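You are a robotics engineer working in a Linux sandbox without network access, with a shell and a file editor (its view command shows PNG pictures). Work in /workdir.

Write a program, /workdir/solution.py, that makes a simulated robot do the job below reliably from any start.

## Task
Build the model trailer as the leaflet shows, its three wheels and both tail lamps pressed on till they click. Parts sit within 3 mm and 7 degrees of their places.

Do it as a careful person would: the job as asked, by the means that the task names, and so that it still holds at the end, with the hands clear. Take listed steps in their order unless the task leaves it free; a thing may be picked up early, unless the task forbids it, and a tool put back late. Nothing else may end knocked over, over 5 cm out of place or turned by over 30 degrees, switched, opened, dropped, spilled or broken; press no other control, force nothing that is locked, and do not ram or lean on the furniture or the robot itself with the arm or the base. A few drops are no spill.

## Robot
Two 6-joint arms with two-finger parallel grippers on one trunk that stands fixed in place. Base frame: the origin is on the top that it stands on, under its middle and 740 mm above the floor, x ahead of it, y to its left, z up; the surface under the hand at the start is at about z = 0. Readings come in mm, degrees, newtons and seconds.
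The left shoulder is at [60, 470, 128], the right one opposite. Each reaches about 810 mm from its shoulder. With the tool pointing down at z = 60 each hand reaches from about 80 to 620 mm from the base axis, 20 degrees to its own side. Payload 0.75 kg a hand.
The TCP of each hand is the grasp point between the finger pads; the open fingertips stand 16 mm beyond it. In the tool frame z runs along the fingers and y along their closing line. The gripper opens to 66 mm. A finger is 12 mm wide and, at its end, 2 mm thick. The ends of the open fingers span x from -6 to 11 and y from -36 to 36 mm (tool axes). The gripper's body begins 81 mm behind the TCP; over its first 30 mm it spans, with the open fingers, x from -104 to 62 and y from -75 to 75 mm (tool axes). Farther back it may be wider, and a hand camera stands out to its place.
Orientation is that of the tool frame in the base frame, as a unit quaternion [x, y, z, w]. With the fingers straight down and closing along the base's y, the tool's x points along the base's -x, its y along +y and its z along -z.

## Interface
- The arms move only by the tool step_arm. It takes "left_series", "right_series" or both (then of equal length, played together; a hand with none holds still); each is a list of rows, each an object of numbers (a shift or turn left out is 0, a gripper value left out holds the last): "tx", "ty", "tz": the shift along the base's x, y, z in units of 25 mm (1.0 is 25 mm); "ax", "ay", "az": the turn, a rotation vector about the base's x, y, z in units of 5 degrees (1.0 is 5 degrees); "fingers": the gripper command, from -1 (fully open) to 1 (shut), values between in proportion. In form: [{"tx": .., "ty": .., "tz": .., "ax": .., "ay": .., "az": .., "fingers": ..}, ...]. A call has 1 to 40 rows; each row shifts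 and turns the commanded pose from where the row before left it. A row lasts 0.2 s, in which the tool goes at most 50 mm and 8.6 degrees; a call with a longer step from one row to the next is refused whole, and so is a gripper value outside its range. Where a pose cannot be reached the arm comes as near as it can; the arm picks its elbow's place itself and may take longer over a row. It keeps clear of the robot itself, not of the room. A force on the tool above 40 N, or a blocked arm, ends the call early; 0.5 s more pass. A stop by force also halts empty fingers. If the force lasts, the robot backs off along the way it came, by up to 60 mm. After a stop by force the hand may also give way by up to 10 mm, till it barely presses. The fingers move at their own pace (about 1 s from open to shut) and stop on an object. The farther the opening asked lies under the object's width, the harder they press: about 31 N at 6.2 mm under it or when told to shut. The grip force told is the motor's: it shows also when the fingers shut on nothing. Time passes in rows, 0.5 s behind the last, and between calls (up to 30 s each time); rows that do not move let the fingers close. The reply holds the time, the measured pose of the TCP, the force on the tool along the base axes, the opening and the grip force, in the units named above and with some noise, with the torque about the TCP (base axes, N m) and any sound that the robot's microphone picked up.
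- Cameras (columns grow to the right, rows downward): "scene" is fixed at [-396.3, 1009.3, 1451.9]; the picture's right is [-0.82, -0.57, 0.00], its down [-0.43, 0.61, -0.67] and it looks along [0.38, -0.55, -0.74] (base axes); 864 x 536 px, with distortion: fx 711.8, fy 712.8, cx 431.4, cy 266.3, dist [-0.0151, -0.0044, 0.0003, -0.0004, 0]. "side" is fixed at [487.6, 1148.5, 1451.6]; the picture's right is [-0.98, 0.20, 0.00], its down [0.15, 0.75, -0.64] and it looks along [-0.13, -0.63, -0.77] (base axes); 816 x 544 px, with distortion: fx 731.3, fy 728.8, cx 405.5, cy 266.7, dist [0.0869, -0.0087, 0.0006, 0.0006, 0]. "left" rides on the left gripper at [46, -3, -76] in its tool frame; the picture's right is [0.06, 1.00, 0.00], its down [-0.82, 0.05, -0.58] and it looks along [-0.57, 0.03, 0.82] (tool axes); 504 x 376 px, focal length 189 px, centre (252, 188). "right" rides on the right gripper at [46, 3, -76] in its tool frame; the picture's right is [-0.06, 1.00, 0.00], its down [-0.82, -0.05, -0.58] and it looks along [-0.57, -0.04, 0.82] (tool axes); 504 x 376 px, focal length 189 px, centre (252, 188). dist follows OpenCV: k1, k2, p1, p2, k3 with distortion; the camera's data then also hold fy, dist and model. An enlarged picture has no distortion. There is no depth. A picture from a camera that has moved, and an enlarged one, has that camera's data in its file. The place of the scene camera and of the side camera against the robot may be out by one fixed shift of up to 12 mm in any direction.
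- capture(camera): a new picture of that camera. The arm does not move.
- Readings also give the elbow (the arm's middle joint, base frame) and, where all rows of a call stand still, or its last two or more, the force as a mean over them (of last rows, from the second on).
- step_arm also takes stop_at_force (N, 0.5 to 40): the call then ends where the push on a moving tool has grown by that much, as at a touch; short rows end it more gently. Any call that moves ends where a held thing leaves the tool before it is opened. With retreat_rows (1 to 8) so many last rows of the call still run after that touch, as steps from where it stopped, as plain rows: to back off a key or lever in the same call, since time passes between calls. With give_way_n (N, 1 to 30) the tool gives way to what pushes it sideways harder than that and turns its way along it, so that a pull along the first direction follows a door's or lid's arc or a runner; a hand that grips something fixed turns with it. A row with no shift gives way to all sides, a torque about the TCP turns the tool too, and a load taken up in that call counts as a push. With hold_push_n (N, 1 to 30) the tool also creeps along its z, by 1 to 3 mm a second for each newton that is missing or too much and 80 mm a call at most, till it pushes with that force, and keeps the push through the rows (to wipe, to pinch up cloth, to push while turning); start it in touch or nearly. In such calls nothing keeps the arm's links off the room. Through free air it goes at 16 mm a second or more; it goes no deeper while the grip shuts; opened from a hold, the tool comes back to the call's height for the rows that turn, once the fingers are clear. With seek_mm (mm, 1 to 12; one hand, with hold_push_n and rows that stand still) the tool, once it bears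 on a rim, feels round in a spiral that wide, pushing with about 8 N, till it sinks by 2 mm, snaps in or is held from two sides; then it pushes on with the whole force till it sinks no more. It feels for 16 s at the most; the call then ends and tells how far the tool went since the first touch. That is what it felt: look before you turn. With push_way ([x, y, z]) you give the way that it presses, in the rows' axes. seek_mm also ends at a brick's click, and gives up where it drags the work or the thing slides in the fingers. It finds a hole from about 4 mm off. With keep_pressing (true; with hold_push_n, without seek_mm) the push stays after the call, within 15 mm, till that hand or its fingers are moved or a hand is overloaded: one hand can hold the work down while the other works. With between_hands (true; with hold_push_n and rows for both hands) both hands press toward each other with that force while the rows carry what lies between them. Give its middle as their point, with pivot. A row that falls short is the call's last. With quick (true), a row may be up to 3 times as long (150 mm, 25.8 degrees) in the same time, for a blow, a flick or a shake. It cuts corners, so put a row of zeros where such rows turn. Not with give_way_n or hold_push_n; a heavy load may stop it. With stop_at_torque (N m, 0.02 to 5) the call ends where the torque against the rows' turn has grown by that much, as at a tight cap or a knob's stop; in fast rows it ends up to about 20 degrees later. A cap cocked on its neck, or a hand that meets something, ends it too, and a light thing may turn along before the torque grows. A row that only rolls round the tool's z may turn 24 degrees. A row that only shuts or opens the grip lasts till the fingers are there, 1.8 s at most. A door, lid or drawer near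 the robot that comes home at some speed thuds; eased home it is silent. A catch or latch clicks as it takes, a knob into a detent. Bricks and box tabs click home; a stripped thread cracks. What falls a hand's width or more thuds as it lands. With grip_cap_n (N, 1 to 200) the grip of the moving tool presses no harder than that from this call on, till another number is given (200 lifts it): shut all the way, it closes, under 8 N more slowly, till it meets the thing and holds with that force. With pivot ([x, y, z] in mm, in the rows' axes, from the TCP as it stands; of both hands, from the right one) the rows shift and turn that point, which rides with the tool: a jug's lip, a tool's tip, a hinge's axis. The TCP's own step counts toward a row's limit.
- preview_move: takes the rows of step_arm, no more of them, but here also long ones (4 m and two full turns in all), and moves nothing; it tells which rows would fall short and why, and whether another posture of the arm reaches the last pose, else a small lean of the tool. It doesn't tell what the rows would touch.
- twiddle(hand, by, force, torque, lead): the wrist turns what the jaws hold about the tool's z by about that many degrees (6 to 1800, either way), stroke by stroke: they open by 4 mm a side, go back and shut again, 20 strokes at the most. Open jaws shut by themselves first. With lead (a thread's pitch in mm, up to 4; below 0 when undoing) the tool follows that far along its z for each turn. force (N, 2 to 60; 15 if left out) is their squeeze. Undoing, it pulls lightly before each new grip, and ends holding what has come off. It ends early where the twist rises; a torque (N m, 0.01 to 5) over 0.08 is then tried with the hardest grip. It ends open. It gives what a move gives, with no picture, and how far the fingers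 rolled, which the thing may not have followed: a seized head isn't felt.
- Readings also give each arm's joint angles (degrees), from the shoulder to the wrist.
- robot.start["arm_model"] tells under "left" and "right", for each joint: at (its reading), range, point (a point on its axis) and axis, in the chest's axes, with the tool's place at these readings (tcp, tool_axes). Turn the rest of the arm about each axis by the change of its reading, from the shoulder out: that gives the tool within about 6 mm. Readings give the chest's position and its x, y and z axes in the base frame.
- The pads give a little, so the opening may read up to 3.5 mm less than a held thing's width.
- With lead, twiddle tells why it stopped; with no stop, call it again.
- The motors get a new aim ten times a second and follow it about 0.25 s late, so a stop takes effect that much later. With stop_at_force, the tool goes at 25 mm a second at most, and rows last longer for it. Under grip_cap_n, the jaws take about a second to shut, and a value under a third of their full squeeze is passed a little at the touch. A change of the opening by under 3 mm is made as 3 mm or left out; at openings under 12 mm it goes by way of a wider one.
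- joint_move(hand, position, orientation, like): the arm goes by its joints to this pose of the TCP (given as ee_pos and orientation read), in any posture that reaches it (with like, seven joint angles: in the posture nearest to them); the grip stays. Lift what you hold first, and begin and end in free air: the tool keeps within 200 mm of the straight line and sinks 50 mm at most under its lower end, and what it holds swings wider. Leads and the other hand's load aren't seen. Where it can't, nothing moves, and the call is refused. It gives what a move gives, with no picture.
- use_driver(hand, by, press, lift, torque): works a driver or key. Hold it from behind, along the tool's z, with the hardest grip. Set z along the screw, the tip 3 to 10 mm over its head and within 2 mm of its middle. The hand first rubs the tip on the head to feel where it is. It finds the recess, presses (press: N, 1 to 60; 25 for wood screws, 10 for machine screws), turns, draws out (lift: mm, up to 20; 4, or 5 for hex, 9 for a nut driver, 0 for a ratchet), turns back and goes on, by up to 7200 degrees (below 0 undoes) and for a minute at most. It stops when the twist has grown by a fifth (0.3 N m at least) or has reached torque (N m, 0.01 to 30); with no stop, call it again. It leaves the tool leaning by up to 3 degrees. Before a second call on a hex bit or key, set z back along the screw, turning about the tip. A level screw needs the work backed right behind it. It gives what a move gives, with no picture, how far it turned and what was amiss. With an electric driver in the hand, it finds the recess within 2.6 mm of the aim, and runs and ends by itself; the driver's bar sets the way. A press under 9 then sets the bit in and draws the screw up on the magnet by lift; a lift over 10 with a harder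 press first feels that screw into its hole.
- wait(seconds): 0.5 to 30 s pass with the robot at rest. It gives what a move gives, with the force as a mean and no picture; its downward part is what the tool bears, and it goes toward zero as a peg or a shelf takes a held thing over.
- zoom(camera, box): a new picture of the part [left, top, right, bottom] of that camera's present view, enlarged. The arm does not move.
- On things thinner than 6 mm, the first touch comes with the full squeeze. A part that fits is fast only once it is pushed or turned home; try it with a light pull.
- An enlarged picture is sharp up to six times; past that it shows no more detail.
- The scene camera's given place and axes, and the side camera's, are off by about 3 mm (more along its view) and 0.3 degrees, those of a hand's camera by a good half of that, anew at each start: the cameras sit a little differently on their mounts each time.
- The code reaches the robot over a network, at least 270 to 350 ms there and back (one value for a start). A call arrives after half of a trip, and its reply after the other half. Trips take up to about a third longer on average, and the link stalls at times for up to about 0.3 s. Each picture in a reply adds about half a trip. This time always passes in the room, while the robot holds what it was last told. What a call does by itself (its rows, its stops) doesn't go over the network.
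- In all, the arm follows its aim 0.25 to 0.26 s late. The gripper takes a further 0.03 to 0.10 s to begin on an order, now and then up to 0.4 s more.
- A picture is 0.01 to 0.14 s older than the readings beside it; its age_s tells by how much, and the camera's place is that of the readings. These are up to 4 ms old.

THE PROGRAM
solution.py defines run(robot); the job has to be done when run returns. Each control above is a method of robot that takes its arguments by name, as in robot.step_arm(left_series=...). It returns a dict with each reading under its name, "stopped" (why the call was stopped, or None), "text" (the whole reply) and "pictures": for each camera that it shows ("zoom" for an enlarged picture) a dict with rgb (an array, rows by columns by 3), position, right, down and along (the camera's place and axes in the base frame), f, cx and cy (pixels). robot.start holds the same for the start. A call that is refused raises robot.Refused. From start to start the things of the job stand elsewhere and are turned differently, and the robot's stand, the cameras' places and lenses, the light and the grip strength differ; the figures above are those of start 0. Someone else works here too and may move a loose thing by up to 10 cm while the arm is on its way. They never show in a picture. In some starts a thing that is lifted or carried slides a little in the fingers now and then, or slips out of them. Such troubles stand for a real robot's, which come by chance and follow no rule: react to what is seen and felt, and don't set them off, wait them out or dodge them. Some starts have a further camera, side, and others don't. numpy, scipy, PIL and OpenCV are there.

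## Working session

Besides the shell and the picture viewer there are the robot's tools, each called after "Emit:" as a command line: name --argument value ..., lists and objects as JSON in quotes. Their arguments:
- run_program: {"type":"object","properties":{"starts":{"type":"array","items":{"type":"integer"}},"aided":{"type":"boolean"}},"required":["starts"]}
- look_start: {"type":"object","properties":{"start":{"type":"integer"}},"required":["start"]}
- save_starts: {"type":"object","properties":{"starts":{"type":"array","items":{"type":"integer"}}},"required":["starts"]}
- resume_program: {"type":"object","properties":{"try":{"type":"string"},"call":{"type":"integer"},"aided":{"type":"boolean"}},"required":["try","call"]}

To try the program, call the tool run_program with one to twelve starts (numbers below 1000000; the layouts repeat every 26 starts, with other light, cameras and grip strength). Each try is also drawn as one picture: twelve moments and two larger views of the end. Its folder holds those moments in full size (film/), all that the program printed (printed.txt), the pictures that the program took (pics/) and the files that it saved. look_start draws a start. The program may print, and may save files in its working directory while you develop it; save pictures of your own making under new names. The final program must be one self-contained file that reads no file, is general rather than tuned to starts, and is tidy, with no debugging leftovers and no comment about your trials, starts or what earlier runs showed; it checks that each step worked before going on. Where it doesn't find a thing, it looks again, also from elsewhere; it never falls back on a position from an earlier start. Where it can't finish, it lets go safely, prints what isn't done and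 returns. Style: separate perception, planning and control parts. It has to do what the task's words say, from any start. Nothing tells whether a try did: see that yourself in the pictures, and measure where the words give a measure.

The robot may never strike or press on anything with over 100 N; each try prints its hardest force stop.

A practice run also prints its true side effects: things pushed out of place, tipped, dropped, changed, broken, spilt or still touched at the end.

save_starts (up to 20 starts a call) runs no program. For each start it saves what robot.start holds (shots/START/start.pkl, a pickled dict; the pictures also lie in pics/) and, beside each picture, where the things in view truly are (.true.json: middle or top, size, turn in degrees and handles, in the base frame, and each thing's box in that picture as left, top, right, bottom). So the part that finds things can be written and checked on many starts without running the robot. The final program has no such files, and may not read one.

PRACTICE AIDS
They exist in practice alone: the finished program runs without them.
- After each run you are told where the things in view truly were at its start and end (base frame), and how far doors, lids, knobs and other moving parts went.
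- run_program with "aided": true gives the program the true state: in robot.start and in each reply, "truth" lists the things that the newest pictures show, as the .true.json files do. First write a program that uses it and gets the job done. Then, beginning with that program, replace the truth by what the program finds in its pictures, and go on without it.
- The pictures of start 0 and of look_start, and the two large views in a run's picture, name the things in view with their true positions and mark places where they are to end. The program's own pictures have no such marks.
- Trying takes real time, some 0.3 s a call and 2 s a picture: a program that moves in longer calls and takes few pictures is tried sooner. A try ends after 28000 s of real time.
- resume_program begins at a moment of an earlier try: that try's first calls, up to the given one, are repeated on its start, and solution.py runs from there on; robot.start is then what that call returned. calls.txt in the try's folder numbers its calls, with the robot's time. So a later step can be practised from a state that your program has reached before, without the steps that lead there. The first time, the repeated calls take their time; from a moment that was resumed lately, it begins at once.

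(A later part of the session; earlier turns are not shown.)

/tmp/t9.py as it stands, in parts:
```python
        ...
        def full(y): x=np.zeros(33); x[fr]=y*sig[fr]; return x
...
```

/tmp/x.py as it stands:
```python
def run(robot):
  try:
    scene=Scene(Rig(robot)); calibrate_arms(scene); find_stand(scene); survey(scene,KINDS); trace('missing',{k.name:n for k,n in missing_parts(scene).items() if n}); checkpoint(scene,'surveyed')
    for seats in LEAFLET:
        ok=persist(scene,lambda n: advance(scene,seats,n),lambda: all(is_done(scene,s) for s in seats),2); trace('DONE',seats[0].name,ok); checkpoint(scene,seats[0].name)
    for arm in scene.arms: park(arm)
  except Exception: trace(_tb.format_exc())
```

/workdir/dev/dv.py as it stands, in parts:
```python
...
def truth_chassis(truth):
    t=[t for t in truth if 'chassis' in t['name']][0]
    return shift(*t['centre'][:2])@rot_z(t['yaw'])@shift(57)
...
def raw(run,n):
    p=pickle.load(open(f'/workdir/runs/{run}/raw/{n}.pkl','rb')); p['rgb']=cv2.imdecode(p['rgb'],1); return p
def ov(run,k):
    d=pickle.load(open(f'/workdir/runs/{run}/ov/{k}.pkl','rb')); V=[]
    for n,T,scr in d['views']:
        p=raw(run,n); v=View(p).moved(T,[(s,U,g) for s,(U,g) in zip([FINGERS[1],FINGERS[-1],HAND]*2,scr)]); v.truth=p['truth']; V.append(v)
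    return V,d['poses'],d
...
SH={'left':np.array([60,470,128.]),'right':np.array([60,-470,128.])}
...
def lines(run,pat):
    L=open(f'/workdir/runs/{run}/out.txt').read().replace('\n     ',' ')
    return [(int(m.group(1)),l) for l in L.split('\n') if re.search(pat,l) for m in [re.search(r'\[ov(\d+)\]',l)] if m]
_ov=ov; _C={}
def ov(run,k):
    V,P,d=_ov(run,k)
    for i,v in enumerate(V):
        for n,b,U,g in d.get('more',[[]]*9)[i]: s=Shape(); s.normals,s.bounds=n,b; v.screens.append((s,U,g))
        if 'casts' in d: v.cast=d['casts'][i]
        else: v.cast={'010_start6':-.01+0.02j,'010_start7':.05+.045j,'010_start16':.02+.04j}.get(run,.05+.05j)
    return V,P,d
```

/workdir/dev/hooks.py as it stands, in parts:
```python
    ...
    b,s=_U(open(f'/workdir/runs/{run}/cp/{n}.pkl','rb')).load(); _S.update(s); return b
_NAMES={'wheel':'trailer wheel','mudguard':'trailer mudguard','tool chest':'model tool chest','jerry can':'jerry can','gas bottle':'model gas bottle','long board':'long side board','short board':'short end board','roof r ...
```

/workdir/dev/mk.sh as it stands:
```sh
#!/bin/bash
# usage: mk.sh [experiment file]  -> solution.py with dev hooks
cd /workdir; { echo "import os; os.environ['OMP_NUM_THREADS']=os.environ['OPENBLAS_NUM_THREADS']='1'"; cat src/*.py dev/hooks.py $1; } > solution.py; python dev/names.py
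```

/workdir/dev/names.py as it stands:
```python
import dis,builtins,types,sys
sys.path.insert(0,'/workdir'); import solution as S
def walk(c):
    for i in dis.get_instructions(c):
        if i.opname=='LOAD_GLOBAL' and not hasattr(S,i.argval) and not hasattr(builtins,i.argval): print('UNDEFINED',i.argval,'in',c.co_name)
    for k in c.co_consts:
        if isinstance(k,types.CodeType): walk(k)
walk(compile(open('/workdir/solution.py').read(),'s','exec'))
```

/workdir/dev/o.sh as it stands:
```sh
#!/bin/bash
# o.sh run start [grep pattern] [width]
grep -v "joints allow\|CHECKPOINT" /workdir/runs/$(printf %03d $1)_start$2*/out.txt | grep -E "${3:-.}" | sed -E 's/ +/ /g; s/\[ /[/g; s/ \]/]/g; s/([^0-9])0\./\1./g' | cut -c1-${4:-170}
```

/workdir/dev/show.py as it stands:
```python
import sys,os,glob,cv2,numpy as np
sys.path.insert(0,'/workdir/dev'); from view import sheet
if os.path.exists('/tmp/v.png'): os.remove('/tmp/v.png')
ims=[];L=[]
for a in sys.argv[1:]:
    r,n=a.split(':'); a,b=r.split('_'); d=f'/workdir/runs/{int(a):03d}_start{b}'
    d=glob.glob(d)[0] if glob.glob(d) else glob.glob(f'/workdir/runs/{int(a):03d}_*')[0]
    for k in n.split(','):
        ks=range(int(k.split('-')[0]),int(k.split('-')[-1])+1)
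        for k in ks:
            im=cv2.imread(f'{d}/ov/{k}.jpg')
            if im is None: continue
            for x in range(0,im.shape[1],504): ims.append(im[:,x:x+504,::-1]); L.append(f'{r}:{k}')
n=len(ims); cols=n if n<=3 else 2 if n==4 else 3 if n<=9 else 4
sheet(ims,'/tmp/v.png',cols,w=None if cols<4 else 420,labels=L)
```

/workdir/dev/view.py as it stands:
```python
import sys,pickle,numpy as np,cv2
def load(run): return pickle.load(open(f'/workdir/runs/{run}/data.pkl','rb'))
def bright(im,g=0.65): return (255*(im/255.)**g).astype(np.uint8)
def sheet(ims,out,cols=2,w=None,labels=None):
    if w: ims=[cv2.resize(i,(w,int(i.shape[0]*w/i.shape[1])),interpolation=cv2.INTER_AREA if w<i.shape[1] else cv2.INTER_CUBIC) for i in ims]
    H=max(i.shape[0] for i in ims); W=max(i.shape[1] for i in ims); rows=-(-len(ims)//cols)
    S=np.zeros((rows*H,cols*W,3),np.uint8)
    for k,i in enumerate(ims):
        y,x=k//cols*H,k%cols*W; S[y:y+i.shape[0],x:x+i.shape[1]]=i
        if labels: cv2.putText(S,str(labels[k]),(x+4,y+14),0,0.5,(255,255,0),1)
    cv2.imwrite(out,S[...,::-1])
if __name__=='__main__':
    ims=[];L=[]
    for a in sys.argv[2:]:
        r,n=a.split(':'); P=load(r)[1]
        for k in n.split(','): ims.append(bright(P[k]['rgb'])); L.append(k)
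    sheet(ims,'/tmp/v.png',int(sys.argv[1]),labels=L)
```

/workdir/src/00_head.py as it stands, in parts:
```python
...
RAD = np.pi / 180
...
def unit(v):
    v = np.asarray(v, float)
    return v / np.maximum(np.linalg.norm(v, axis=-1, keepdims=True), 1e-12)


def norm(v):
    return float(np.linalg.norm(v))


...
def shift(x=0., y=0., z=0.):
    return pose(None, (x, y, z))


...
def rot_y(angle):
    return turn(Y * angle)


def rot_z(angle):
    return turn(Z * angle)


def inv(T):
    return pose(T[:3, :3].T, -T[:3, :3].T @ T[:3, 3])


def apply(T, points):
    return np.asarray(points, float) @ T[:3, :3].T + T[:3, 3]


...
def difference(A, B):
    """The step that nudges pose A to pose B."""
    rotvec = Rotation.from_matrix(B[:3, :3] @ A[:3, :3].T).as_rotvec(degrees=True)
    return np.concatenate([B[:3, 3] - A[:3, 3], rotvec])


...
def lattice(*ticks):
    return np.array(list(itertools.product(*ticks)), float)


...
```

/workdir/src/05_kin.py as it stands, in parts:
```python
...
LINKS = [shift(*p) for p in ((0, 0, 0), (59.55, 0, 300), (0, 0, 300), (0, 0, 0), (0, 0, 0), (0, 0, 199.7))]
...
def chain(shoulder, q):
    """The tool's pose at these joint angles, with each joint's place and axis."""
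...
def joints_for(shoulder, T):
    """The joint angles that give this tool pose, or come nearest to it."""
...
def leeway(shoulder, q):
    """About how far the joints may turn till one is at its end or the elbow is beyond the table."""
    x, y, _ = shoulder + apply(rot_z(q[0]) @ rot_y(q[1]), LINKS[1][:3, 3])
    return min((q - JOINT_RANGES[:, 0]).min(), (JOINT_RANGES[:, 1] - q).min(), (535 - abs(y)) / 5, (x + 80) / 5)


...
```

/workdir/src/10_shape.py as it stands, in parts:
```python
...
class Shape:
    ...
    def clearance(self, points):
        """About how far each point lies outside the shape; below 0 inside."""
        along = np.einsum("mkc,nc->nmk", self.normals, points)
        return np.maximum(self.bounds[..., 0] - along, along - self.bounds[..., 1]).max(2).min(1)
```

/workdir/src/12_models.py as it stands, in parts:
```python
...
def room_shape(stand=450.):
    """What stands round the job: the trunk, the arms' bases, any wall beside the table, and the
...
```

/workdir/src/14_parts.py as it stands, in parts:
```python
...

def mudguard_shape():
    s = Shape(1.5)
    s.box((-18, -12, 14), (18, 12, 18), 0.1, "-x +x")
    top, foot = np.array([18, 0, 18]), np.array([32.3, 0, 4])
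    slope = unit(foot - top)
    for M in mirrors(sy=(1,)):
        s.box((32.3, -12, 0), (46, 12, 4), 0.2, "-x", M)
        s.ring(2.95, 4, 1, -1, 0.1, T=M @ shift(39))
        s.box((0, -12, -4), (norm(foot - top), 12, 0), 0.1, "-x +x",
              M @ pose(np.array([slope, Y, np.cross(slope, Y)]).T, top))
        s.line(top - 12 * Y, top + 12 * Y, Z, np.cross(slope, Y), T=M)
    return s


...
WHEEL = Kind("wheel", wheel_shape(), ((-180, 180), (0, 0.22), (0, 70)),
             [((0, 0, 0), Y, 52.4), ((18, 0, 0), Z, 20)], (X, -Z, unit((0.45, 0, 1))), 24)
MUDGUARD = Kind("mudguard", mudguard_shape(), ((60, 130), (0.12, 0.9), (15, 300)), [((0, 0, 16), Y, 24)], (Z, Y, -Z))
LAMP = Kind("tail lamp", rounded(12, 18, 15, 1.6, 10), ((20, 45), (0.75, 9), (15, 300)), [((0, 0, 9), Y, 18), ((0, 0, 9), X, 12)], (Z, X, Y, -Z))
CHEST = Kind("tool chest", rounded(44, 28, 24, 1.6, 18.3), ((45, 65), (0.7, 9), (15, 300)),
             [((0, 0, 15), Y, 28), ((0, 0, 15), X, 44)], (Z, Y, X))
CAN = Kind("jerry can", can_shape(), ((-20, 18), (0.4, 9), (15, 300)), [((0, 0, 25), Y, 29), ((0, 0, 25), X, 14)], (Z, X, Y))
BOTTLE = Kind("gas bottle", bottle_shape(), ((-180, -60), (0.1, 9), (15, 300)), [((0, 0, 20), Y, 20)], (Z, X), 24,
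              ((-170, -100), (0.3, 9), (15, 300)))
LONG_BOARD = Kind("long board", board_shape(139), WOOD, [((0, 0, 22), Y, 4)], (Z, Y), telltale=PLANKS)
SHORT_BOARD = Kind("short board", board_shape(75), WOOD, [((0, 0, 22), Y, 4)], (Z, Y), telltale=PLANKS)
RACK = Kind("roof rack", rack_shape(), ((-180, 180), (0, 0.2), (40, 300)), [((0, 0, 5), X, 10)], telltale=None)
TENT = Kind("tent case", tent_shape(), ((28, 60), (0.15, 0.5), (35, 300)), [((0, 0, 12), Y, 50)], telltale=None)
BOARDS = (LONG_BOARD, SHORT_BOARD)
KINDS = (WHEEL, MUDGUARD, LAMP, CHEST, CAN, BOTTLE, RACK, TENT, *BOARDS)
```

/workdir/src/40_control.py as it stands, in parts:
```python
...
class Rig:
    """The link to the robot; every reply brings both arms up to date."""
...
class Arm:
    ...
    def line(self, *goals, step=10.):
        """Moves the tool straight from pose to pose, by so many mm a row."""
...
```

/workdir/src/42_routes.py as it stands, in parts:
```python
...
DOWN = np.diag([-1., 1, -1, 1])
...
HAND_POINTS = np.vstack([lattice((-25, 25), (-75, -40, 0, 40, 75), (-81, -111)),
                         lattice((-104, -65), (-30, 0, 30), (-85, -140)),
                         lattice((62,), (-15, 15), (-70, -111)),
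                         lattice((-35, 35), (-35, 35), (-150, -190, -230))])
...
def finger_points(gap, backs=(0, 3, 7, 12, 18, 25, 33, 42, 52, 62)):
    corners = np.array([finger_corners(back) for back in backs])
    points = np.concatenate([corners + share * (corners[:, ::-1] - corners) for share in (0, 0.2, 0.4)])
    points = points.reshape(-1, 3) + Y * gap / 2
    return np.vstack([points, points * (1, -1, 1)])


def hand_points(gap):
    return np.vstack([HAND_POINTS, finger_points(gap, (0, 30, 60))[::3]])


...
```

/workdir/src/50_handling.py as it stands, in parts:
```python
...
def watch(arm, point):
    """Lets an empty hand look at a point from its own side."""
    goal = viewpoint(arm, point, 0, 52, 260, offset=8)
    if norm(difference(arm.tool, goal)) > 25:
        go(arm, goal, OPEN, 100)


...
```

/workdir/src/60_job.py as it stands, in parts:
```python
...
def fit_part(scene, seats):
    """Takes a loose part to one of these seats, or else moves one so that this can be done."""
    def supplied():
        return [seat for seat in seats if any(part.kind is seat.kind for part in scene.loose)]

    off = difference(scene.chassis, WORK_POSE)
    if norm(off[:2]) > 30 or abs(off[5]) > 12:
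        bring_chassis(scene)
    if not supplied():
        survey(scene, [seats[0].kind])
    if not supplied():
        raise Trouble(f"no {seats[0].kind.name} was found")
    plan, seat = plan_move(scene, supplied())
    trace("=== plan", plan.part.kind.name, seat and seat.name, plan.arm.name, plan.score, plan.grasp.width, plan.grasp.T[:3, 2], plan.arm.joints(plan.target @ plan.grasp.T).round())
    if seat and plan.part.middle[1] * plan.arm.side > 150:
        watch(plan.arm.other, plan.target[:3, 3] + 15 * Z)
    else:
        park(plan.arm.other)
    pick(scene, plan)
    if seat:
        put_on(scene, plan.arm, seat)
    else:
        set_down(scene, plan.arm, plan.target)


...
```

```bash
cd /workdir && cat > /tmp/a.py <<'E'
exec(open('/workdir/dev/dv.py').read())
N={'wheel':'trailer wheel','mudguard':'trailer mudguard','tool chest':'model tool chest','jerry can':'jerry can','gas bottle':'gas bottle','long board':'long side board','short board':'short end board','roof rack':'roof rack','tent case':'roof tent case','tail lamp':'lamp'}
import collections
for s in (3,8,11,14):
  run=f'019_start{s}'; kind=None; E=[]
  def flush():
    if E:
        e=np.array(E); print(s,f'{name:18s}',len(e),'err med',np.median(e,0).round(1),'max',np.abs(e).max(0).round(1),'first inhand',first)
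  for l in open(f'runs/{run}/out.txt').read().replace('\n     ',' ').split('\n'):
    if '=== plan' in l:
        flush(); E=[]; kind=[k for k in KINDS if l.split('plan ')[1].startswith(k.name)][0]; name=re.sub(r' [\d.]+ .*','',l.split('plan ')[1][len(kind.name)+1:])
    if 's gauge' in l:
        k=int(re.search(r'\[ov(\d+)\]',l).group(1)); d=pickle.load(open(f'runs/{run}/ov/{k}.pkl','rb'))
        tr=[t for n,_,_ in d['views'] for t in pickle.load(open(f'runs/{run}/raw/{n}.pkl','rb'))['truth'] or []]
        try: C=truth_chassis(tr)
        except: continue
        m=apply(d['poses'][1],kind.middle if kind is not WHEEL else (0,0,-5.5))
        c=[m-apply(inv(C),t['centre']) for t in tr if N[kind.name] in t['name']]
        if not E: first=np.array(re.search(r'inhand \[(.*?)\]',l).group(1).split(),float).round(1)
        if c: E.append(min(c,key=norm))
  flush()
E
python /tmp/a.py | sed -E 's/ +/ /g; s/\[ /[/g; s/ \]/]/g; s/([^0-9])0\./\1./g'
```

```text
3 left wheel left 8 err med [-.4 -.4 1.1] max [.8 .9 1.6] first inhand [-1.1 1.1 .1 -2.7 -.7 -.2]
3 right wheel left 6 err med [1. -.5 .9] max [1.1 .9 1.5] first inhand [-.9 .5 -1.1 -1.7 .7 .3]
3 left mudguard left 5 err med [-.4 .4 .7] max [.6 .4 1.1] first inhand [-1.5 -.1 -.5 .4 -.2 .1]
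3 right mudguard left 7 err med [-.3 -.1 .9] max [.6 .7 1.1] first inhand [.8 -.1 -.3 -.1 -.4 .2]
3 tool chest right 7 err med [.3 .5 .8] max [.8 .8 1.1] first inhand [.9 -.1 . . 1.1 -.]
3 left jerry can right 6 err med [-.1 -.2 .2] max [.2 .7 .7] first inhand [.2 -.2 . .2 .3 .4]
3 gas bottle right 4 err med [.1 -.6 1.1] max [.2 .9 1.4] first inhand [-1.4 -.2 4.4 -. .2 -.]
3 spare wheel left 13 err med [-.2 -.6 .9] max [.5 1. 1.2] first inhand [-.2 -.1 -.6 .4 .1 .3]
3 roof rack right 7 err med [.3 .3 .7] max [.5 .6 1.4] first inhand [-.2 -.1 . -.1 -.3 -.2]
3 tent case right 8 err med [.6 -.6 1.5] max [1.2 1.2 1.9] first inhand [1.1 -.5 .3 1.9 .4 .1]
8 left wheel left 5 err med [-.2 -1. 1.] max [.4 1.4 1.5] first inhand [1.8 1.3 . -2.8 -.2 -.2]
8 right wheel left 6 err med [.4 .7 .8] max [.4 1. 1.4] first inhand [1.8 1. .3 -3.8 -3.5 -.2]
8 left mudguard left 4 err med [-.2 .4 1.] max [.5 .8 1.2] first inhand [3.2 .1 .1 -.2 .2 -.1]
8 right mudguard left 5 err med [-.6 -.1 1.1] max [.8 .4 1.4] first inhand [1.7 -. .2 -.2 .2 -.3]
8 tool chest right 5 err med [-.1 .3 .9] max [.7 .4 1.4] first inhand [.1 -.1 .2 -. 1.2 -.1]
8 left jerry can right 7 err med [-.2 .4 .4] max [.7 .8 .8] first inhand [-.3 -.3 . -. -.4 .1]
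8 gas bottle right 10 err med [-.2 .3 1.] max [.6 .7 1.4] first inhand [-2.6 -.3 6.1 .5 -.8 .2]
8 left side board left 12 err med [-.1 .2 1.] max [.7 .8 1.4] first inhand [-4.3 -.3 6.2 .6 .4 -.1]
8 left side board left 44 err med [-.2 .2 .9] max [.7 .8 1.5] first inhand [3.6 -.4 -2.2 .5 .4 -.2]
8 front end board left 8 err med [. -.2 1.2] max [.4 1.3 2.2] first inhand [1.8 -.2 -1.9 .1 .3 -.1]
8 rear end board left 6 err med [.1 .4 1.] max [.1 .8 1.5] first inhand [1.2 -.2 -1. .2 -.6 -.]
8 tent case right 7 err med [-.3 -.4 1.2] max [.5 .7 1.4] first inhand [. -.3 .9 2.4 .5 -.]
8 tent case left 7 err med [-.2 -.1 1.4] max [.5 .5 1.6] first inhand [-. . 1. -1.8 .5 -.1]
11 left wheel left 5 err med [.3 .6 .7] max [.9 .7 1.3] first inhand [-.6 1.7 . -3.1 -.9 -.3]
11 right wheel left 6 err med [-.1 .3 .7] max [.5 1.1 1.5] first inhand [-.6 1.2 -.4 -3.6 3.8 -.5]
11 left mudguard left 6 err med [.6 .3 .6] max [1.3 .7 1.3] first inhand [-.4 .3 -.1 .4 -. -.1]
11 right mudguard left 6 err med [-1. .4 1.] max [1.2 .9 1.3] first inhand [-.9 .4 .3 -.5 -. -.]
11 tool chest right 6 err med [-.6 -.3 1.1] max [.9 .6 1.5] first inhand [.3 .2 .2 . 1. .1]
11 left jerry can right 5 err med [-.5 -.1 .4] max [.7 .4 1.] first inhand [.9 .1 -.3 -.1 -.3 .3]
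11 right jerry can right 6 err med [. .1 .7] max [.6 .4 1.] first inhand [.7 .2 -.2 -.4 . .1]
11 gas bottle right 7 err med [-.4 -.2 1.2] max [.8 .8 1.7] first inhand [.2 .1 -. -.1 -1.5 .]
11 left side board left 6 err med [-.4 -.2 1.1] max [.5 .6 1.4] first inhand [-1.6 -. 8. .5 .5 .]
11 left side board left 25 err med [-.3 -.4 .9] max [.8 .8 1.5] first inhand [5.9 . -2.3 .5 .2 .2]
11 front end board left 7 err med [-.6 -.4 1.1] max [.7 4. 1.6] first inhand [-.8 .3 -1.7 -. -.1 .1]
11 roof rack right 10 err med [.2 -.7 .6] max [.8 1.3 1.8] first inhand [.2 -.1 -.2 -.4 -.3 .1]
11 tent case right 48 err med [.2 2.9 2.6] max [2.3 5.7 4.] first inhand [.9 .2 .4 -.1 -.2 .2]
14 left wheel left 5 err med [-.2 .1 .6] max [.7 .7 .7] first inhand [-1.4 .2 1. -.4 1. .4]
14 right wheel left 6 err med [-.4 .4 .7] max [.7 .9 1.2] first inhand [-1.4 . .7 -.2 .6 .3]
14 left mudguard left 6 err med [-.2 -.6 .9] max [.7 1.2 1.3] first inhand [-2.2 .2 -.3 -.7 -.4 .8]
14 right mudguard left 5 err med [-. -.1 1.1] max [1.2 .9 1.4] first inhand [-.9 . .2 -.1 -.2 .3]
14 tool chest right 6 err med [.1 -.4 .9] max [.7 .5 1.3] first inhand [.4 . -.1 -.2 1.1 -.]
14 left jerry can right 10 err med [.1 .6 .4] max [.5 .9 .8] first inhand [.1 -.1 -.2 .1 .6 .2]
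14 right jerry can right 6 err med [.3 .3 .8] max [.8 .8 1.] first inhand [-.3 . -.2 -.3 -.1 .1]
14 gas bottle right 6 err med [. .7 1.4] max [.4 1.4 1.6] first inhand [-1. -.1 -.8 .1 -.5 -.]
14 spare wheel right 7 err med [.1 .5 .9] max [.7 .6 1.4] first inhand [-.2 -.1 .6 -.1 -1.1 .]
14 left side board left 7 err med [.1 . 1.] max [.2 .4 1.3] first inhand [5.9 -.1 -1.3 .2 -. .4]
14 left side board left 50 err med [-.2 -.2 .9] max [.7 1.1 1.4] first inhand [-.4 -.2 -1.6 .2 -.2 .5]
14 front end board left 7 err med [-.4 .4 1.] max [.7 .9 2.3] first inhand [-1.2 -.3 -1. .3 -.4 .3]
14 rear end board left 7 err med [-.3 .6 1.3] max [.8 3.4 3.1] first inhand [-.7 -.4 -.8 .3 .2 .3]
14 roof rack right 6 err med [-.6 -.6 -.8] max [.7 1. 2.1] first inhand [-.3 -.5 .6 .2 -.5 -.1]
14 tent case right 6 err med [.9 -.1 1.] max [1. .6 1.3] first inhand [-.1 -.2 .8 3. . .2]
```

```bash
cd /workdir && cp /tmp/x.py dev/x_full.py && cat dev/pm.py | head -20; cat > /tmp/y.py <<'E'
def run(robot):
    rng=np.random.default_rng(int(_os.getcwd().split('start')[-1].split('_')[0])); rig=Rig(robot); out=[]
    def rows(A,Bs):
        R=[]
        for B in Bs:
            s=difference(A,B)/np.repeat([25,5],3); R.append(dict(zip(("tx","ty","tz","ax","ay","az"),s.tolist()))); A=B
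        return R
    def orient(maxs): return rot_z(rng.uniform(0,360))@rot_y(rng.uniform(0,maxs))@DOWN@rot_z(rng.uniform(0,360))
    def test(arm,T,tag,away):
        q=joints_for(arm.shoulder,T)
        if leeway(arm.shoulder,q)<0 or norm(apply(T,-LINKS[5][:3,3])-arm.shoulder)>594: return 0
        r=robot.preview_move(**{arm.name+'_series':rows(chain(arm.shoulder,arm.aim)[0],[shift(*away)@T,T])})
        out.append((tag,arm.name,T,chain(arm.other.shoulder,arm.other.q)[0],r['text'])); return 1
    t0=_time.time(); n=0; arm=rig.right
    while n<500:
        a=rng.uniform(-25,100); d=apply(rot_z(a),X); n+=test(arm,shift(*(d*rng.uniform(100,210)+(60,-470,rng.uniform(10,130))))@orient(45),'base',d*90)
    n=0
    while n<500:
        n+=test(arm,shift(rng.uniform(80,190),rng.uniform(-130,70),rng.uniform(20,160))@orient(35),'trunk',(90,-60,0))
    n=0; watch(rig.left,np.array([225,22,60.]))
    while n<400:
        n+=test(arm,shift(rng.uniform(150,350),rng.uniform(-20,130),rng.uniform(60,220))@orient(45),'other',(0,-130,0))
    _pickle.dump(out,open('prev.pkl','wb')); print(_time.time()-t0)
E
dev/mk.sh /tmp/y.py
```

```text
def wheel(g):
    s=Shape(1.5)
    s.rod(g['R'],-g['h'],g['h'],weight=0.5); s.drum(g['r']+1,-g['H'],g['H'])
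    for f in(1,-1):
        s.ring(g['Rm'],f*g['hm'],f,1,0.5,weight=0.5)
    s.ring(g['rimo'],g['H']+0.1,1,kind=PAINT); s.ring(g['rimi'],-g['H']-0.1,-1,kind=PAINT)
    s.rod(g['sr'],-20,-10); s.ring(g['sr'],-g['sl'],-1,1,0.5)
    return s
def mud(g):
    s=Shape(1.5); w=g['w']
    for M in mirrors(sy=(1,)):
        s.box((g['x1'],-w,0),(46,w,g['t']),0.2,'-x',M)
        s.ring(g['hr'],g['t'],1,-1,0.1,T=M@shift(g['hx']))
        a=np.array([g['x0'],0,g['H']]); b=np.array([g['x1'],0,g['z1']]); d=unit(b-a)
        U=M@pose(np.c_[d,Y,np.cross(d,Y)],a)
        s.box((0,-w,-g['ts']),(norm(b-a),w,0),0.1,'-x +x',U)
        s.line(a-w*Y,a+w*Y,Z,np.cross(d,Y),T=M)
    s.box((-g['x0'],-w,g['H']-g['tt']),(g['x0'],w,g['H']),0.1,'-x +x')
    return s
def plain(g):
```

Emit:
run_program --starts '[3]'

```text
start 3: the program ran to its end; ended at 577 s after 1403 calls; force stops 0; side effects: none; picture: runs/020_start3/film.png
truly, at the start (base frame, mm): trailer chassis middle [347.0, -32.0, 46.0], turned 33.0 degrees; trailer mudguard middle [350.0, 322.0, 15.0], turned -90.0 degrees; long side board middle [420.0, 300.0, 22.0], turned -90.0 degrees; short end board middle [420.0, 174.0, 22.0], turned -90.0 degrees; jerry can middle [266.0, -283.0, 26.0], turned -91.0 degrees; trailer mudguard middle [205.0, 283.0, 13.0], turned -156.0 degrees; long side board middle [480.0, 300.0, 22.0], turned -90.0 degrees; short end board middle [480.0, 174.0, 22.0], turned -90.0 degrees; jerry can middle [199.0, -277.0, 7.0], turned 100.0 degrees; model gas bottle middle [195.0, -307.0, 19.0], turned 84.0 degrees; model tool chest middle [330.0, -314.0, 18.0], turned -91.0 degrees; roof rack middle [439.0, -386.0, 21.0], turned -91.0 degrees; roof tent case middle [329.0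, -434.0, 16.0], turned -91.0 degrees; trailer wheel middle [286.0, 343.0, 32.0], turned -90.0 degrees; trailer wheel middle [286.0, 258.0, 32.0], turned -90.0 degrees; trailer wheel middle [286.0, 173.0, 32.0], turned -90.0 degrees
truly, at the end (base frame, mm): trailer chassis middle [347.0, -32.0, 46.0], turned 33.0 degrees; trailer mudguard middle [350.0, 322.0, 15.0], turned -90.0 degrees; long side board middle [420.0, 300.0, 22.0], turned -90.0 degrees; short end board middle [420.0, 174.0, 22.0], turned -90.0 degrees; jerry can middle [266.0, -283.0, 26.0], turned -91.0 degrees; trailer mudguard middle [205.0, 283.0, 13.0], turned -156.0 degrees; long side board middle [480.0, 300.0, 22.0], turned -90.0 degrees; short end board middle [480.0, 174.0, 22.0], turned -90.0 degrees; jerry can middle [199.0, -277.0, 7.0], turned 100.0 degrees; model gas bottle middle [195.0, -307.0, 19.0], turned 84.0 degrees; model tool chest middle [330.0, -314.0, 18.0], turned -91.0 degrees; roof rack middle [439.0, -386.0, 21.0], turned -91.0 degrees; roof tent case middle [329.0, -434.0, 16.0], turned -91.0 degrees; trailer wheel middle [286.0, 343.0, 32.0], turned -90.0 degrees; trailer wheel middle [286.0, 258.0, 32.0], turned -90.0 degrees; trailer wheel middle [286.0, 173.0, 32.0], turned -90.0 degrees
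530.3478119373322
```

```bash
cd /workdir && cat > /tmp/a.py <<'E'
exec(open('/workdir/dev/dv.py').read())
import collections
D=pickle.load(open('runs/020_start3/prev.pkl','rb'))
for tag in ('base','trunk','other'):
    c=collections.Counter(re.sub(r'[-\d.]+ (mm|deg)','N',d[4])[:230] for d in D if d[0]==tag)
    print(tag)
    for k,v in c.most_common(4): print(v,k.replace('\n','|'))
E
python /tmp/a.py
```

```text
base
298 every row is in reach
75 right hand would fall short: row 2 (row 2: the arm would meet the robot's body; short by N and Nrees; no clear posture reaches the last pose from here)
36 right hand would fall short: row 1, 2 (row 1: joint 6 at its end (1 is at the shoulder); short by N and Nrees; another posture of the arm reaches the last pose)
9 right hand would fall short: row 1, 2 (row 1: joint 6 at its end (1 is at the shoulder); short by N and Nrees; no clear posture reaches the last pose from here)
trunk
370 every row is in reach
110 right hand would fall short: row 1, 2 (row 1: joint 6 at its end (1 is at the shoulder); short by N and Nrees; another posture of the arm reaches the last pose)
1 right hand would fall short: row 1, 2 (row 1: joint 6 at its end (1 is at the shoulder); short by N and Nrees; no clear posture reaches the last pose from here; it does with the tool turned by [9.0, 29.0, 1.0] degrees about the ba
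1 right hand would fall short: row 2 (row 2: the arm would meet the robot's body; short by N and Nrees; no clear posture reaches the last pose from here; it does with the tool turned by [-19.0, 23.0, 2.0] degrees about the base axes
other
332 every row is in reach
63 right hand would fall short: row 1, 2 (row 1: joint 6 at its end (1 is at the shoulder); short by N and Nrees; another posture of the arm reaches the last pose)
2 right hand would fall short: row 2 (row 2: the arm would meet the other arm; short by N and Nrees; another posture of the arm reaches the last pose)
1 right hand would fall short: row 2 (row 2: joint 6 at its end (1 is at the shoulder); short by N and Nrees; another posture of the arm reaches the last pose)
```

```bash
cd /workdir && cat > /tmp/a.py <<'E'
exec(open('/workdir/dev/dv.py').read())
D=pickle.load(open('runs/020_start3/prev.pkl','rb')); room=room_shape(900); S=SH['right']
def short(t): return 0 if 'every row' in t else float(re.search(r'short by ([\d.]+)',t).group(1)) if ('short: row 2 ' in t and 'would meet' in t) else None
B=[(d[2],short(d[4])) for d in D if d[0]=='base' and short(d[4]) is not None]
for tag in('trunk','other'):
  for d in D:
    if d[0]==tag and short(d[4]):
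        T=d[2]; P=apply(T,hand_points(66.))
        print(tag,short(d[4]),T[:3,3].round(),T[:3,2],T[:3,0],(room.clearance(P).min() if tag=='trunk' else cdist(P,apply(d[3],hand_points(66.))).min()).round())
  c=[(room.clearance(P).min() if tag=='trunk' else cdist(P,apply(d[3],hand_points(66.))).min()) for d in D if d[0]==tag and short(d[4])==0 for P in [apply(d[2],hand_points(66.))]]
  print(tag,'free',np.sort(c)[:40:2].round())
s=np.array([b[1] for b in B]); c=np.array([room.clearance(apply(b[0],HAND_POINTS)).min() for b in B])
print('base hit',np.sort(c[s>0])[::-3].round(),'free',np.sort(c[s==0])[:60:3].round())
for T,x in sorted(B,key=lambda b:b[1]):
    if 0<x<9: print(x,'r',norm((T[:3,3]-S)[:2]).__round__(),'z',T[2,3].round(),'az',round(np.arctan2(*(T[:3,3]-S)[1::-1])/RAD),'r96',round(norm((apply(T,-96*Z)-S)[:2])),'rw',round(norm((apply(T,-200*Z)-S)[:2])),joints_for(S,T).round(),room.clearance(apply(T,HAND_POINTS)).min().round())
E
python /tmp/a.py | sed -E 's/ +/ /g; s/\[ /[/g; s/ \]/]/g; s/([^0-9])0\./\1./g'
```

```text
trunk 39.0 [96. 31. 25.] [.25 .26 -.93] [-.08 -.95 -.29] -41.0
trunk 9.0 [111. -51. 42.] [.1 -.05 -.99] [.92 -.37 .12] -39.0
trunk 19.0 [114. 19. 31.] [.07 .2 -.98] [.98 -.19 .03] -38.0
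trunk 22.0 [121. -62. 109.] [.55 -.04 -.83] [.8 -.28 .54] -43.0
trunk 60.0 [86. -15. 40.] [.41 -.2 -.89] [-.44 -.9 -.] -42.0
trunk 11.0 [172. -66. 41.] [.47 -.26 -.84] [.85 -.12 .51] -20.0
trunk 3.0 [87. -71. 26.] [.04 -.16 -.99] [-.86 -.5 .04] -22.0
trunk 25.0 [86. 47. 90.] [.51 -.27 -.82] [-.59 .58 -.55] -40.0
trunk 19.0 [86. -38. 42.] [.15 .01 -.99] [.99 -.06 .15] -39.0
trunk 21.0 [86. 50. 61.] [.21 .3 -.93] [-.43 .88 .19] -36.0
trunk 108.0 [83. -4. 28.] [.3 -.41 -.86] [.95 .01 .33] -37.0
trunk free [-40. -34. -32. -31. -30. -29. -28. -28. -27. -26. -26. -25. -24. -24. -21. -20. -19. -17. -16. -16.]
other 6.0 [251. 52. 80.] [.46 -.22 -.86] [.69 -.53 .5] 15.0
other 17.0 [202. 86. 100.] [.43 -.06 -.9] [.46 -.84 .27] 10.0
other 24.0 [216. 44. 75.] [.59 -.35 -.72] [-.78 -.46 -.42] 16.0
other 19.0 [220. 76. 81.] [.35 -.12 -.93] [-.8 .47 -.37] 12.0
other free [2. 5. 6. 7. 8. 8. 8. 8. 9. 9. 10. 10. 10. 10. 11. 12. 12. 12. 13. 13.]
base hit [44. 40. 30. 28. 27. 26. 23. 22. 21. 19. 19. 18. 16. 14. 13. 11. 10. 8. 6. 5. 3. 2. -1. -2. -3. -3. -4. -5. -7. -7. -8. -10. -11. -14. -16. -16. -21. -22. -27.
 -31. -33. -33. -36. -42. -42. -48. -60.] free [-110. -78. -58. -43. -34. -30. -28. -26. -21. -19. -17. -10. -7. -4. -1. 2. 3. 4. 7. 8.]
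4.0 r 115 z 96.0 az -4 r96 158 rw 204 [-2. -21. 142. -2. 86. -33.] 22.0
4.0 r 136 z 92.0 az 78 r96 169 rw 205 [73. -22. 142. 3. 80. 119.] 26.0
4.0 r 156 z 13.0 az 8 r96 177 rw 200 [-1. -10. 150. 9. 54. -87.] 27.0
4.0 r 131 z 53.0 az -12 r96 135 rw 141 [-18. -33. 155. 5. 61. -28.] -3.0
6.0 r 112 z 96.0 az -5 r96 152 rw 198 [7. -23. 143. -7. 86. 28.] 15.0
6.0 r 139 z 79.0 az 71 r96 181 rw 228 [74. -14. 140. -2. 80. 67.] 27.0
6.0 r 108 z 121.0 az 9 r96 87 rw 99 [-57. -50. 156. 30. 92. -60.] -15.0
6.0 r 166 z 18.0 az 63 r96 170 rw 174 [61. -18. 153. 2. 47. 91.] 25.0
6.0 r 159 z 43.0 az -9 r96 182 rw 214 [-32. -11. 146. 20. 67. -123.] -31.0
6.0 r 145 z 109.0 az -24 r96 132 rw 140 [22. -36. 152. -32. 79. -13.] -8.0
7.0 r 120 z 61.0 az 99 r96 181 rw 247 [104. -4. 140. -3. 83. 11.] 42.0
```

```bash
cd /workdir && cat > /tmp/a.py <<'E'
exec(open('/workdir/dev/dv.py').read())
D=pickle.load(open('runs/020_start3/prev.pkl','rb')); room=room_shape(900); S=SH['right']
def short(t): return 0 if 'every row' in t else float(re.search(r'short by ([\d.]+)',t).group(1)) if ('short: row 2 ' in t and 'would meet' in t) else None
B=[(d[2],short(d[4])) for d in D if d[0]=='base' and short(d[4]) is not None]
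# boundary poses: moved out radially by the shortfall
E=[shift(*unit((T[:3,3]-S)*(1,1,0))*x)@T for T,x in B if 0<x<80]; F=[T for T,x in B if x==0]
def fr(T):
    q=joints_for(S,T); return inv(shift(*S)@rot_z(q[0]))@T, inv(shift(*S)@rot_z(q[0])@rot_y(q[1]))@T,q
im=np.full((500,1500,3),255,np.uint8)
for Ts,col in((F,(0,170,0)),(E,(0,0,255))):
  for T in Ts:
    A,U,q=fr(T)
    cv2.circle(im,(int((q[2]-110)*8),int(500-q[4]*np.cos(q[3]*RAD)*4)),3,col,-1)
    for k,z in enumerate((10,-40)):
        p=apply(A,z*Z); cv2.circle(im,(int(500*(k+1)+(norm(p[:2])-60)*2.5),int(500-(p[2]+128)*2.5)),3,col,-1)
for v in range(120,180,10): cv2.putText(im,str(v),((v-110)*8,495),0,.4,(0,0,0))
for v in range(20,125,20): cv2.putText(im,str(v),(0,500-v*4),0,.4,(0,0,0))
for k in(1,2):
  for v in range(80,240,20): cv2.putText(im,str(v),(int(500*k+(v-60)*2.5),495),0,.4,(0,0,0))
  for v in range(20,200,20): cv2.putText(im,str(v),(500*k,int(500-v*2.5)),0,.4,(0,0,0))
cv2.imwrite('/tmp/v.png',im)
E
python /tmp/a.py
```

```text
(no output)
```

View /tmp/v.png

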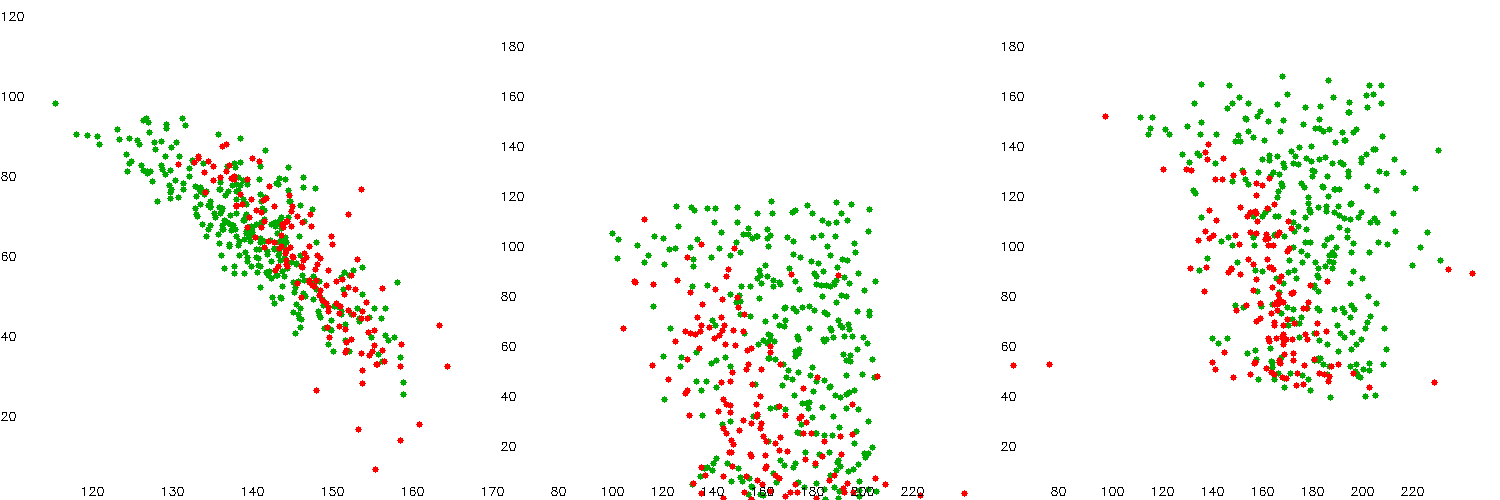

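```bash
cd /workdir && cat > /tmp/a.py <<'E'
exec(open('/workdir/dev/dv.py').read())
D=pickle.load(open('runs/020_start3/prev.pkl','rb')); S=SH['right']
def short(t): return 0 if 'every row' in t else float(re.search(r'short by ([\d.]+)',t).group(1)) if ('short: row 2 ' in t and 'would meet' in t) else None
B=[(d[2],short(d[4])) for d in D if d[0]=='base' and short(d[4]) is not None]
im=np.full((520,1500,3),255,np.uint8)
P=finger_points(66.)
for k,(z0,z1) in enumerate(((0,40),(40,75),(85,130))):
  for T,x in B:
    if x==0:
      for p in apply(T,P)-S*(1,1,0):
        if z0<p[2]<z1: cv2.circle(im,(int(500*k+100+p[0]*1.5),int(380-p[1]*1.5)),1,(0,170,0),-1)
  for v in range(0,250,50):
    cv2.line(im,(int(500*k+100+v*1.5),0),(int(500*k+100+v*1.5),520),(0,0,0)); cv2.line(im,(500*k,int(380-v*1.5)),(500*k+500,int(380-v*1.5)),(0,0,0))
a=cv2.imread(glob.glob('runs/020_start3/film/*')[0]); a=cv2.resize(a,None,fx=700/a.shape[1],fy=700/a.shape[1])
b=cv2.imread('runs/019_start8/ov/21.jpg'); o=np.full((520+max(a.shape[0],376),1500,3),255,np.uint8); o[:520]=im; o[520:520+a.shape[0],:700]=a
L=[k for k,l in lines('019_start8','survey right')]; b=cv2.imread(f'runs/019_start8/ov/{L[0]}.jpg'); o[520:520+376,750:750+504]=b
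cv2.imwrite('/tmp/v.png',o)
E
python /tmp/a.py
```

```text
(no output)
```

View /tmp/v.png

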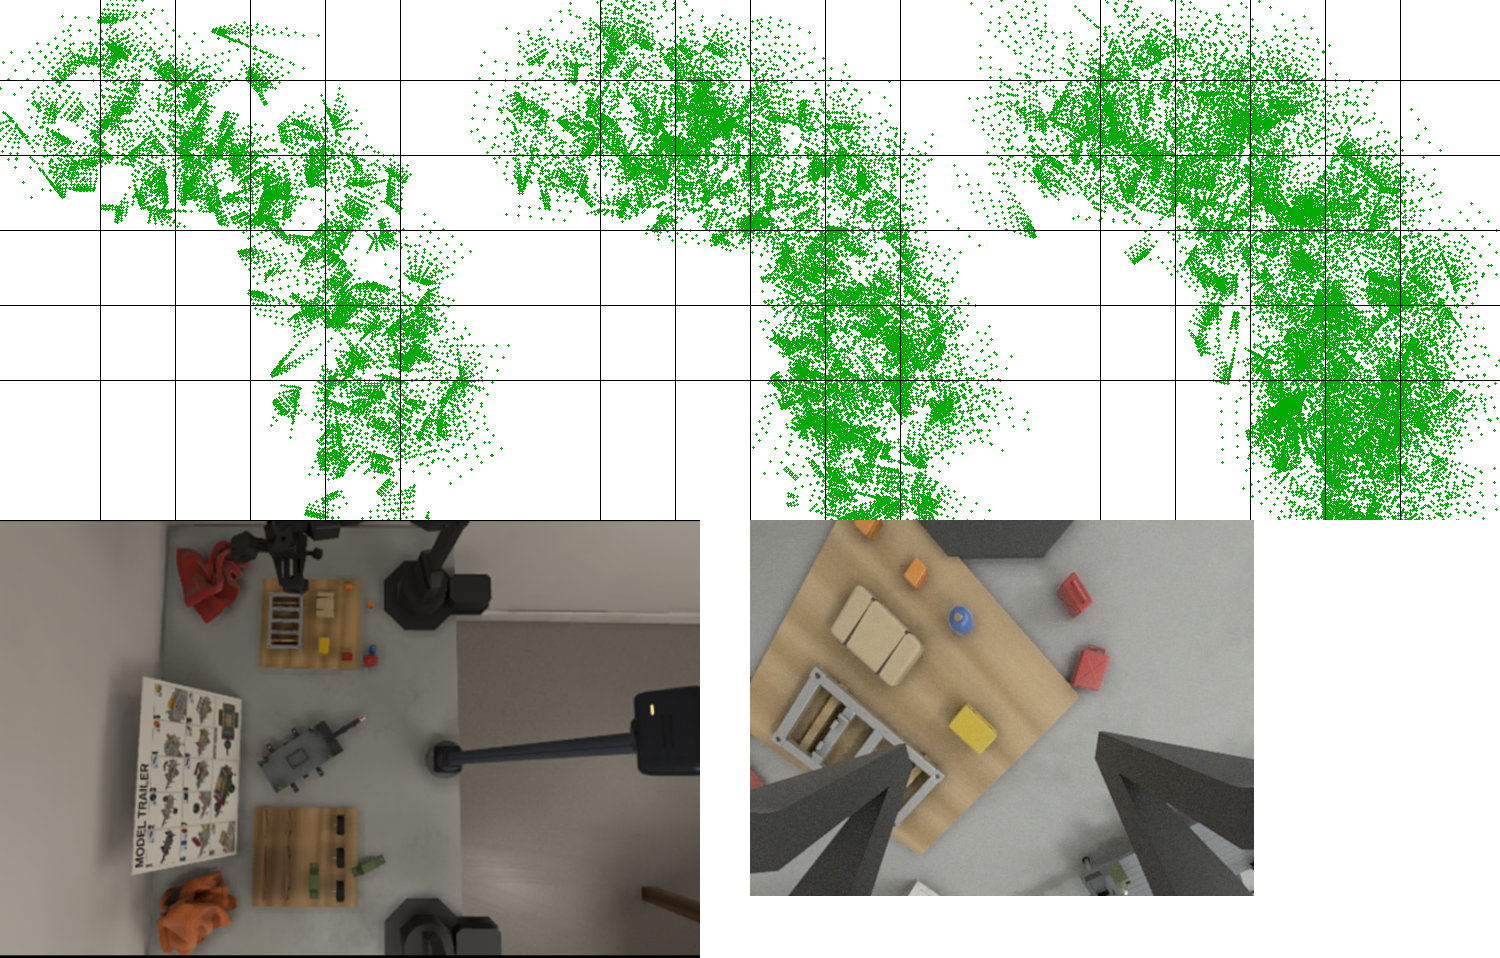

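```bash
cd /workdir && cat > /tmp/a.py <<'E'
exec(open('/workdir/dev/dv.py').read())
D=pickle.load(open('runs/020_start3/prev.pkl','rb')); S=SH['right']
def short(t): return 0 if 'every row' in t else float(re.search(r'short by ([\d.]+)',t).group(1)) if ('short: row 2 ' in t and 'would meet' in t) else None
B=[(d[2],short(d[4])) for d in D if d[0]=='base' and short(d[4]) is not None]
s=np.array([b[1] for b in B])
sets={'f':finger_points(66.),'f+rail':np.vstack([finger_points(66.),lattice((-15,15),(-75,-40,0,40,75),(-81,))]),'all':np.vstack([finger_points(66.),HAND_POINTS])}
for nm,P in sets.items():
  W=np.array([apply(T,P)-S*(1,1,0) for T,_ in B]); x,y,z=np.moveaxis(W,-1,0)
  for sh,r in (('cyl',np.hypot(x,y)),('oct',np.max([abs(x),abs(y),(abs(x)+abs(y))/2**.5],0)),('box',np.maximum(abs(x),abs(y)))):
    best=min(((((np.maximum(r-R-k*(z-50),z-H).min(1)<0)!=(s>0)).sum(),R,H,k) for R in range(90,135,2) for H in range(60,140,4) for k in(-.3,-.15,0)))
    print(nm,sh,best,len(B))
P=sets['f']
for T,x in B:
    W=apply(T,P)-S*(1,1,0); r=np.hypot(W[:,0],W[:,1]); c=np.maximum(r-114,W[:,2]-84); k=c.argmin()
    if (c[k]<-3 and x==0) or (c[k]>3 and x>0): print(x,c[k].round(),W[k].round(),P[k].round(),joints_for(S,T).round())
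E
python /tmp/a.py | sed -E 's/ +/ /g; s/\[ /[/g; s/ \]/]/g; s/\.([] ])/\1/g' | head -50
```

```text
f cyl (np.int64(23), 110, 100, -0.15) 439
f oct (np.int64(19), 104, 96, 0) 439
f box (np.int64(29), 98, 92, 0) 439
f+rail cyl (np.int64(23), 106, 92, 0) 439
f+rail oct (np.int64(17), 104, 96, 0) 439
f+rail box (np.int64(29), 98, 92, 0) 439
all cyl (np.int64(17), 106, 88, 0) 439
all oct (np.int64(15), 104, 92, 0) 439
all box (np.int64(28), 98, 88, 0) 439
70.0 31.0 [49 136 99] [-25 -39 -46] [21 -35 165 53 50 109]
0 -5.0 [-23 106 74] [20 63 -46] [129 -12 152 -35 59 -26]
0 -9.0 [35 99 59] [8 -35 16] [72 -14 143 6 77 27]
0 -4.0 [106 -28 64] [-7 -63 -46] [-20 -11 150 13 51 73]
0 -4.0 [-5 109 79] [9 -54 -26] [91 -12 145 -5 65 99]
70.0 35.0 [30 146 89] [-25 -63 -46] [25 -36 167 62 43 89]
4.0 4.0 [93 20 88] [-2 33 16] [-2 -21 142 -2 86 -33]
4.0 3.0 [-3 113 87] [8 -33 16] [73 -22 142 3 80 119]
0 -4.0 [15 109 70] [8 33 16] [78 -24 145 -7 80 5]
0 -7.0 [15 106 70] [20 63 -46] [60 -25 157 -1 48 -33]
66.0 24.0 [138 -6 32] [-25 -39 -46] [11 -16 161 -43 43 -135]
6.0 4.0 [105 -5 88] [8 -35 16] [-57 -50 156 30 92 -60]
14.0 9.0 [90 -83 65] [20 -63 -46] [-9 -22 158 -13 44 39]
30.0 5.0 [-21 84 89] [8 -33 16] [103 -20 142 -5 84 112]
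0 -12.0 [31 97 65] [18 -58 -36] [66 -12 150 6 55 67]
0 -8.0 [12 105 35] [8 -35 16] [79 0 140 11 80 -4]
18.0 4.0 [105 55 79] [-21 -58 -36] [-13 3 147 30 67 98]
31.0 4.0 [106 -51 56] [20 -39 -46] [-12 -30 163 5 40 5]
```

```bash
cd /workdir && dev/o.sh 19 3 "" 275 | awk -F'[# ]' '$2>=415 && $2<=504' | grep -v align | sed -E 's/cams \[[^]]*\]//' | cut -c1-150 | head -30; python dev/show.py 19_3:140,142,144
```

```text
#418 763s refit tail lamp .94 [.63 .03 .18 -.04 -. -.07] [ov138]
#421 770s gripped 17.20 18 miss [1.23 -.45 -.06 -.02 -.16 -.41] moved [-.31 .11 -.49 . .18 -.15]
#425 782s track left .91 586 [.1 -.6 -.21 -.05 .04 -.13] [ov139]
#429 782s gauge .89 off [3.64 2.49 46.25 .37 -.7 .39] inhand [1.69 -.12 -.55 .05 .74 -.26] [.93 .91] moved [.07 -.4 .01]  [ov140]
#434 789s gauge .81 off [.57 -1.07 16.39 -2.37 -.06 -.15] inhand [-.34 -.07 .63 -.04 .37 .02] [.93 .88] moved [-.05 .4 .02]  [ov141]
#439 793s gauge .83 off [.43 -.74 16.58 -2.45 .06 .41] inhand [.03 -. -.07 -.13 .19 .12] [.94 .89] moved [.03 -.1 .02]  [ov142]
#444 797s gauge .80 off [.41 -.94 16.37 -3.2 .12 .42] inhand [-.03 . .11 -.09 .06 .04] [.93 .88] moved [.07 .15 -.03]  [ov143]
#449 801s gauge .89 off [.32 -.87 16.4 -3.09 .49 .16] inhand [. . -.05 -.07 -.19 .02] [.94 .88] moved [.08 .08 -.02]  [ov144]
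#454 810s gauge .74 off [.22 -4.52 13.77 -5.35 .05 .38] inhand [-.16 -.01 .48 .1 .34 -.13] [.94 .75] moved [-.33 .13 -.59]  [ov145]
#454 810s ENTER left tail lamp 0 sunk -5.77 [-.33 .13 -.59]
#460 817s gauge .84 off [.33 -.88 16.39 -3.04 .23 1.07] inhand [.13 . -.38 -.03 .03 .02] [.93 .89] moved [.57 -1.36 -.12]  [ov146]
#465 821s gauge .77 off [.35 -1.08 16.27 -3.48 .82 .87] inhand [.03 .01 -.15 -.04 -.51 .08] [.93 .88] moved [-.2 .44 -.07]  [ov147]
#470 825s gauge .82 off [.4 -1.31 15.92 -4.01 .27 .4] inhand [-.03 . .21 -.02 .58 .01] [.94 .88] moved [.01 -.17 -.17]  [ov148]
#475 829s gauge .89 off [.2 -1.11 15.94 -3.5 .76 .66] inhand [.02 .01 -.04 -.02 .09 .01] [.93 .88] moved [.05 -.01 -.05]  [ov149]
#480 838s gauge .94 off [1.19 -2.6 2.16 .43 -8.12 1.93] inhand [-2.65 -. -4.63 .31 8.37 -.53] [.93 .82] moved [1.12 -2.84 -.56]  [ov150]
#480 838s ENTER left tail lamp 1 sunk 5.84 [1.12 -2.84 -.56]
#482 844s push 10 [-.2 -10.8 10.1] 17.00
#486 844s gauge .95 off [1.01 -.13 2.71 .42 -.88 -.8] inhand [.1 -.05 .02 .09 1.06 -.19] [.94 .92] moved [-.37 .46 .2]  [ov151]
#487 849s push 18 [.5 -.4 15.1] 17.00
#491 849s gauge .93 off [1.11 -.23 2.86 -.04 -.1 -.21] inhand [.02 .07 -.04 .06 .09 -.1] [.94 .92] moved [.02 .02 -.01]  [ov152]
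#492 853s push 26 [.3 1.3 23.9] 17.00
#496 853s gauge .99 off [1. -.2 2.7 -.41 -.16 -.37] inhand [-.01 . .05 .02 .03 -.04] [.94 .92] moved [-.14 .1 -.]  [ov153]
#504 863s inspect left tail lamp .03 off [1.94 4.88 1.47 -.31 .02 -.1] [.92 .93] moved [.03 -.2 -.05]  [ov154]
#504 863s TROUBLE the left tail lamp is not in its place
```

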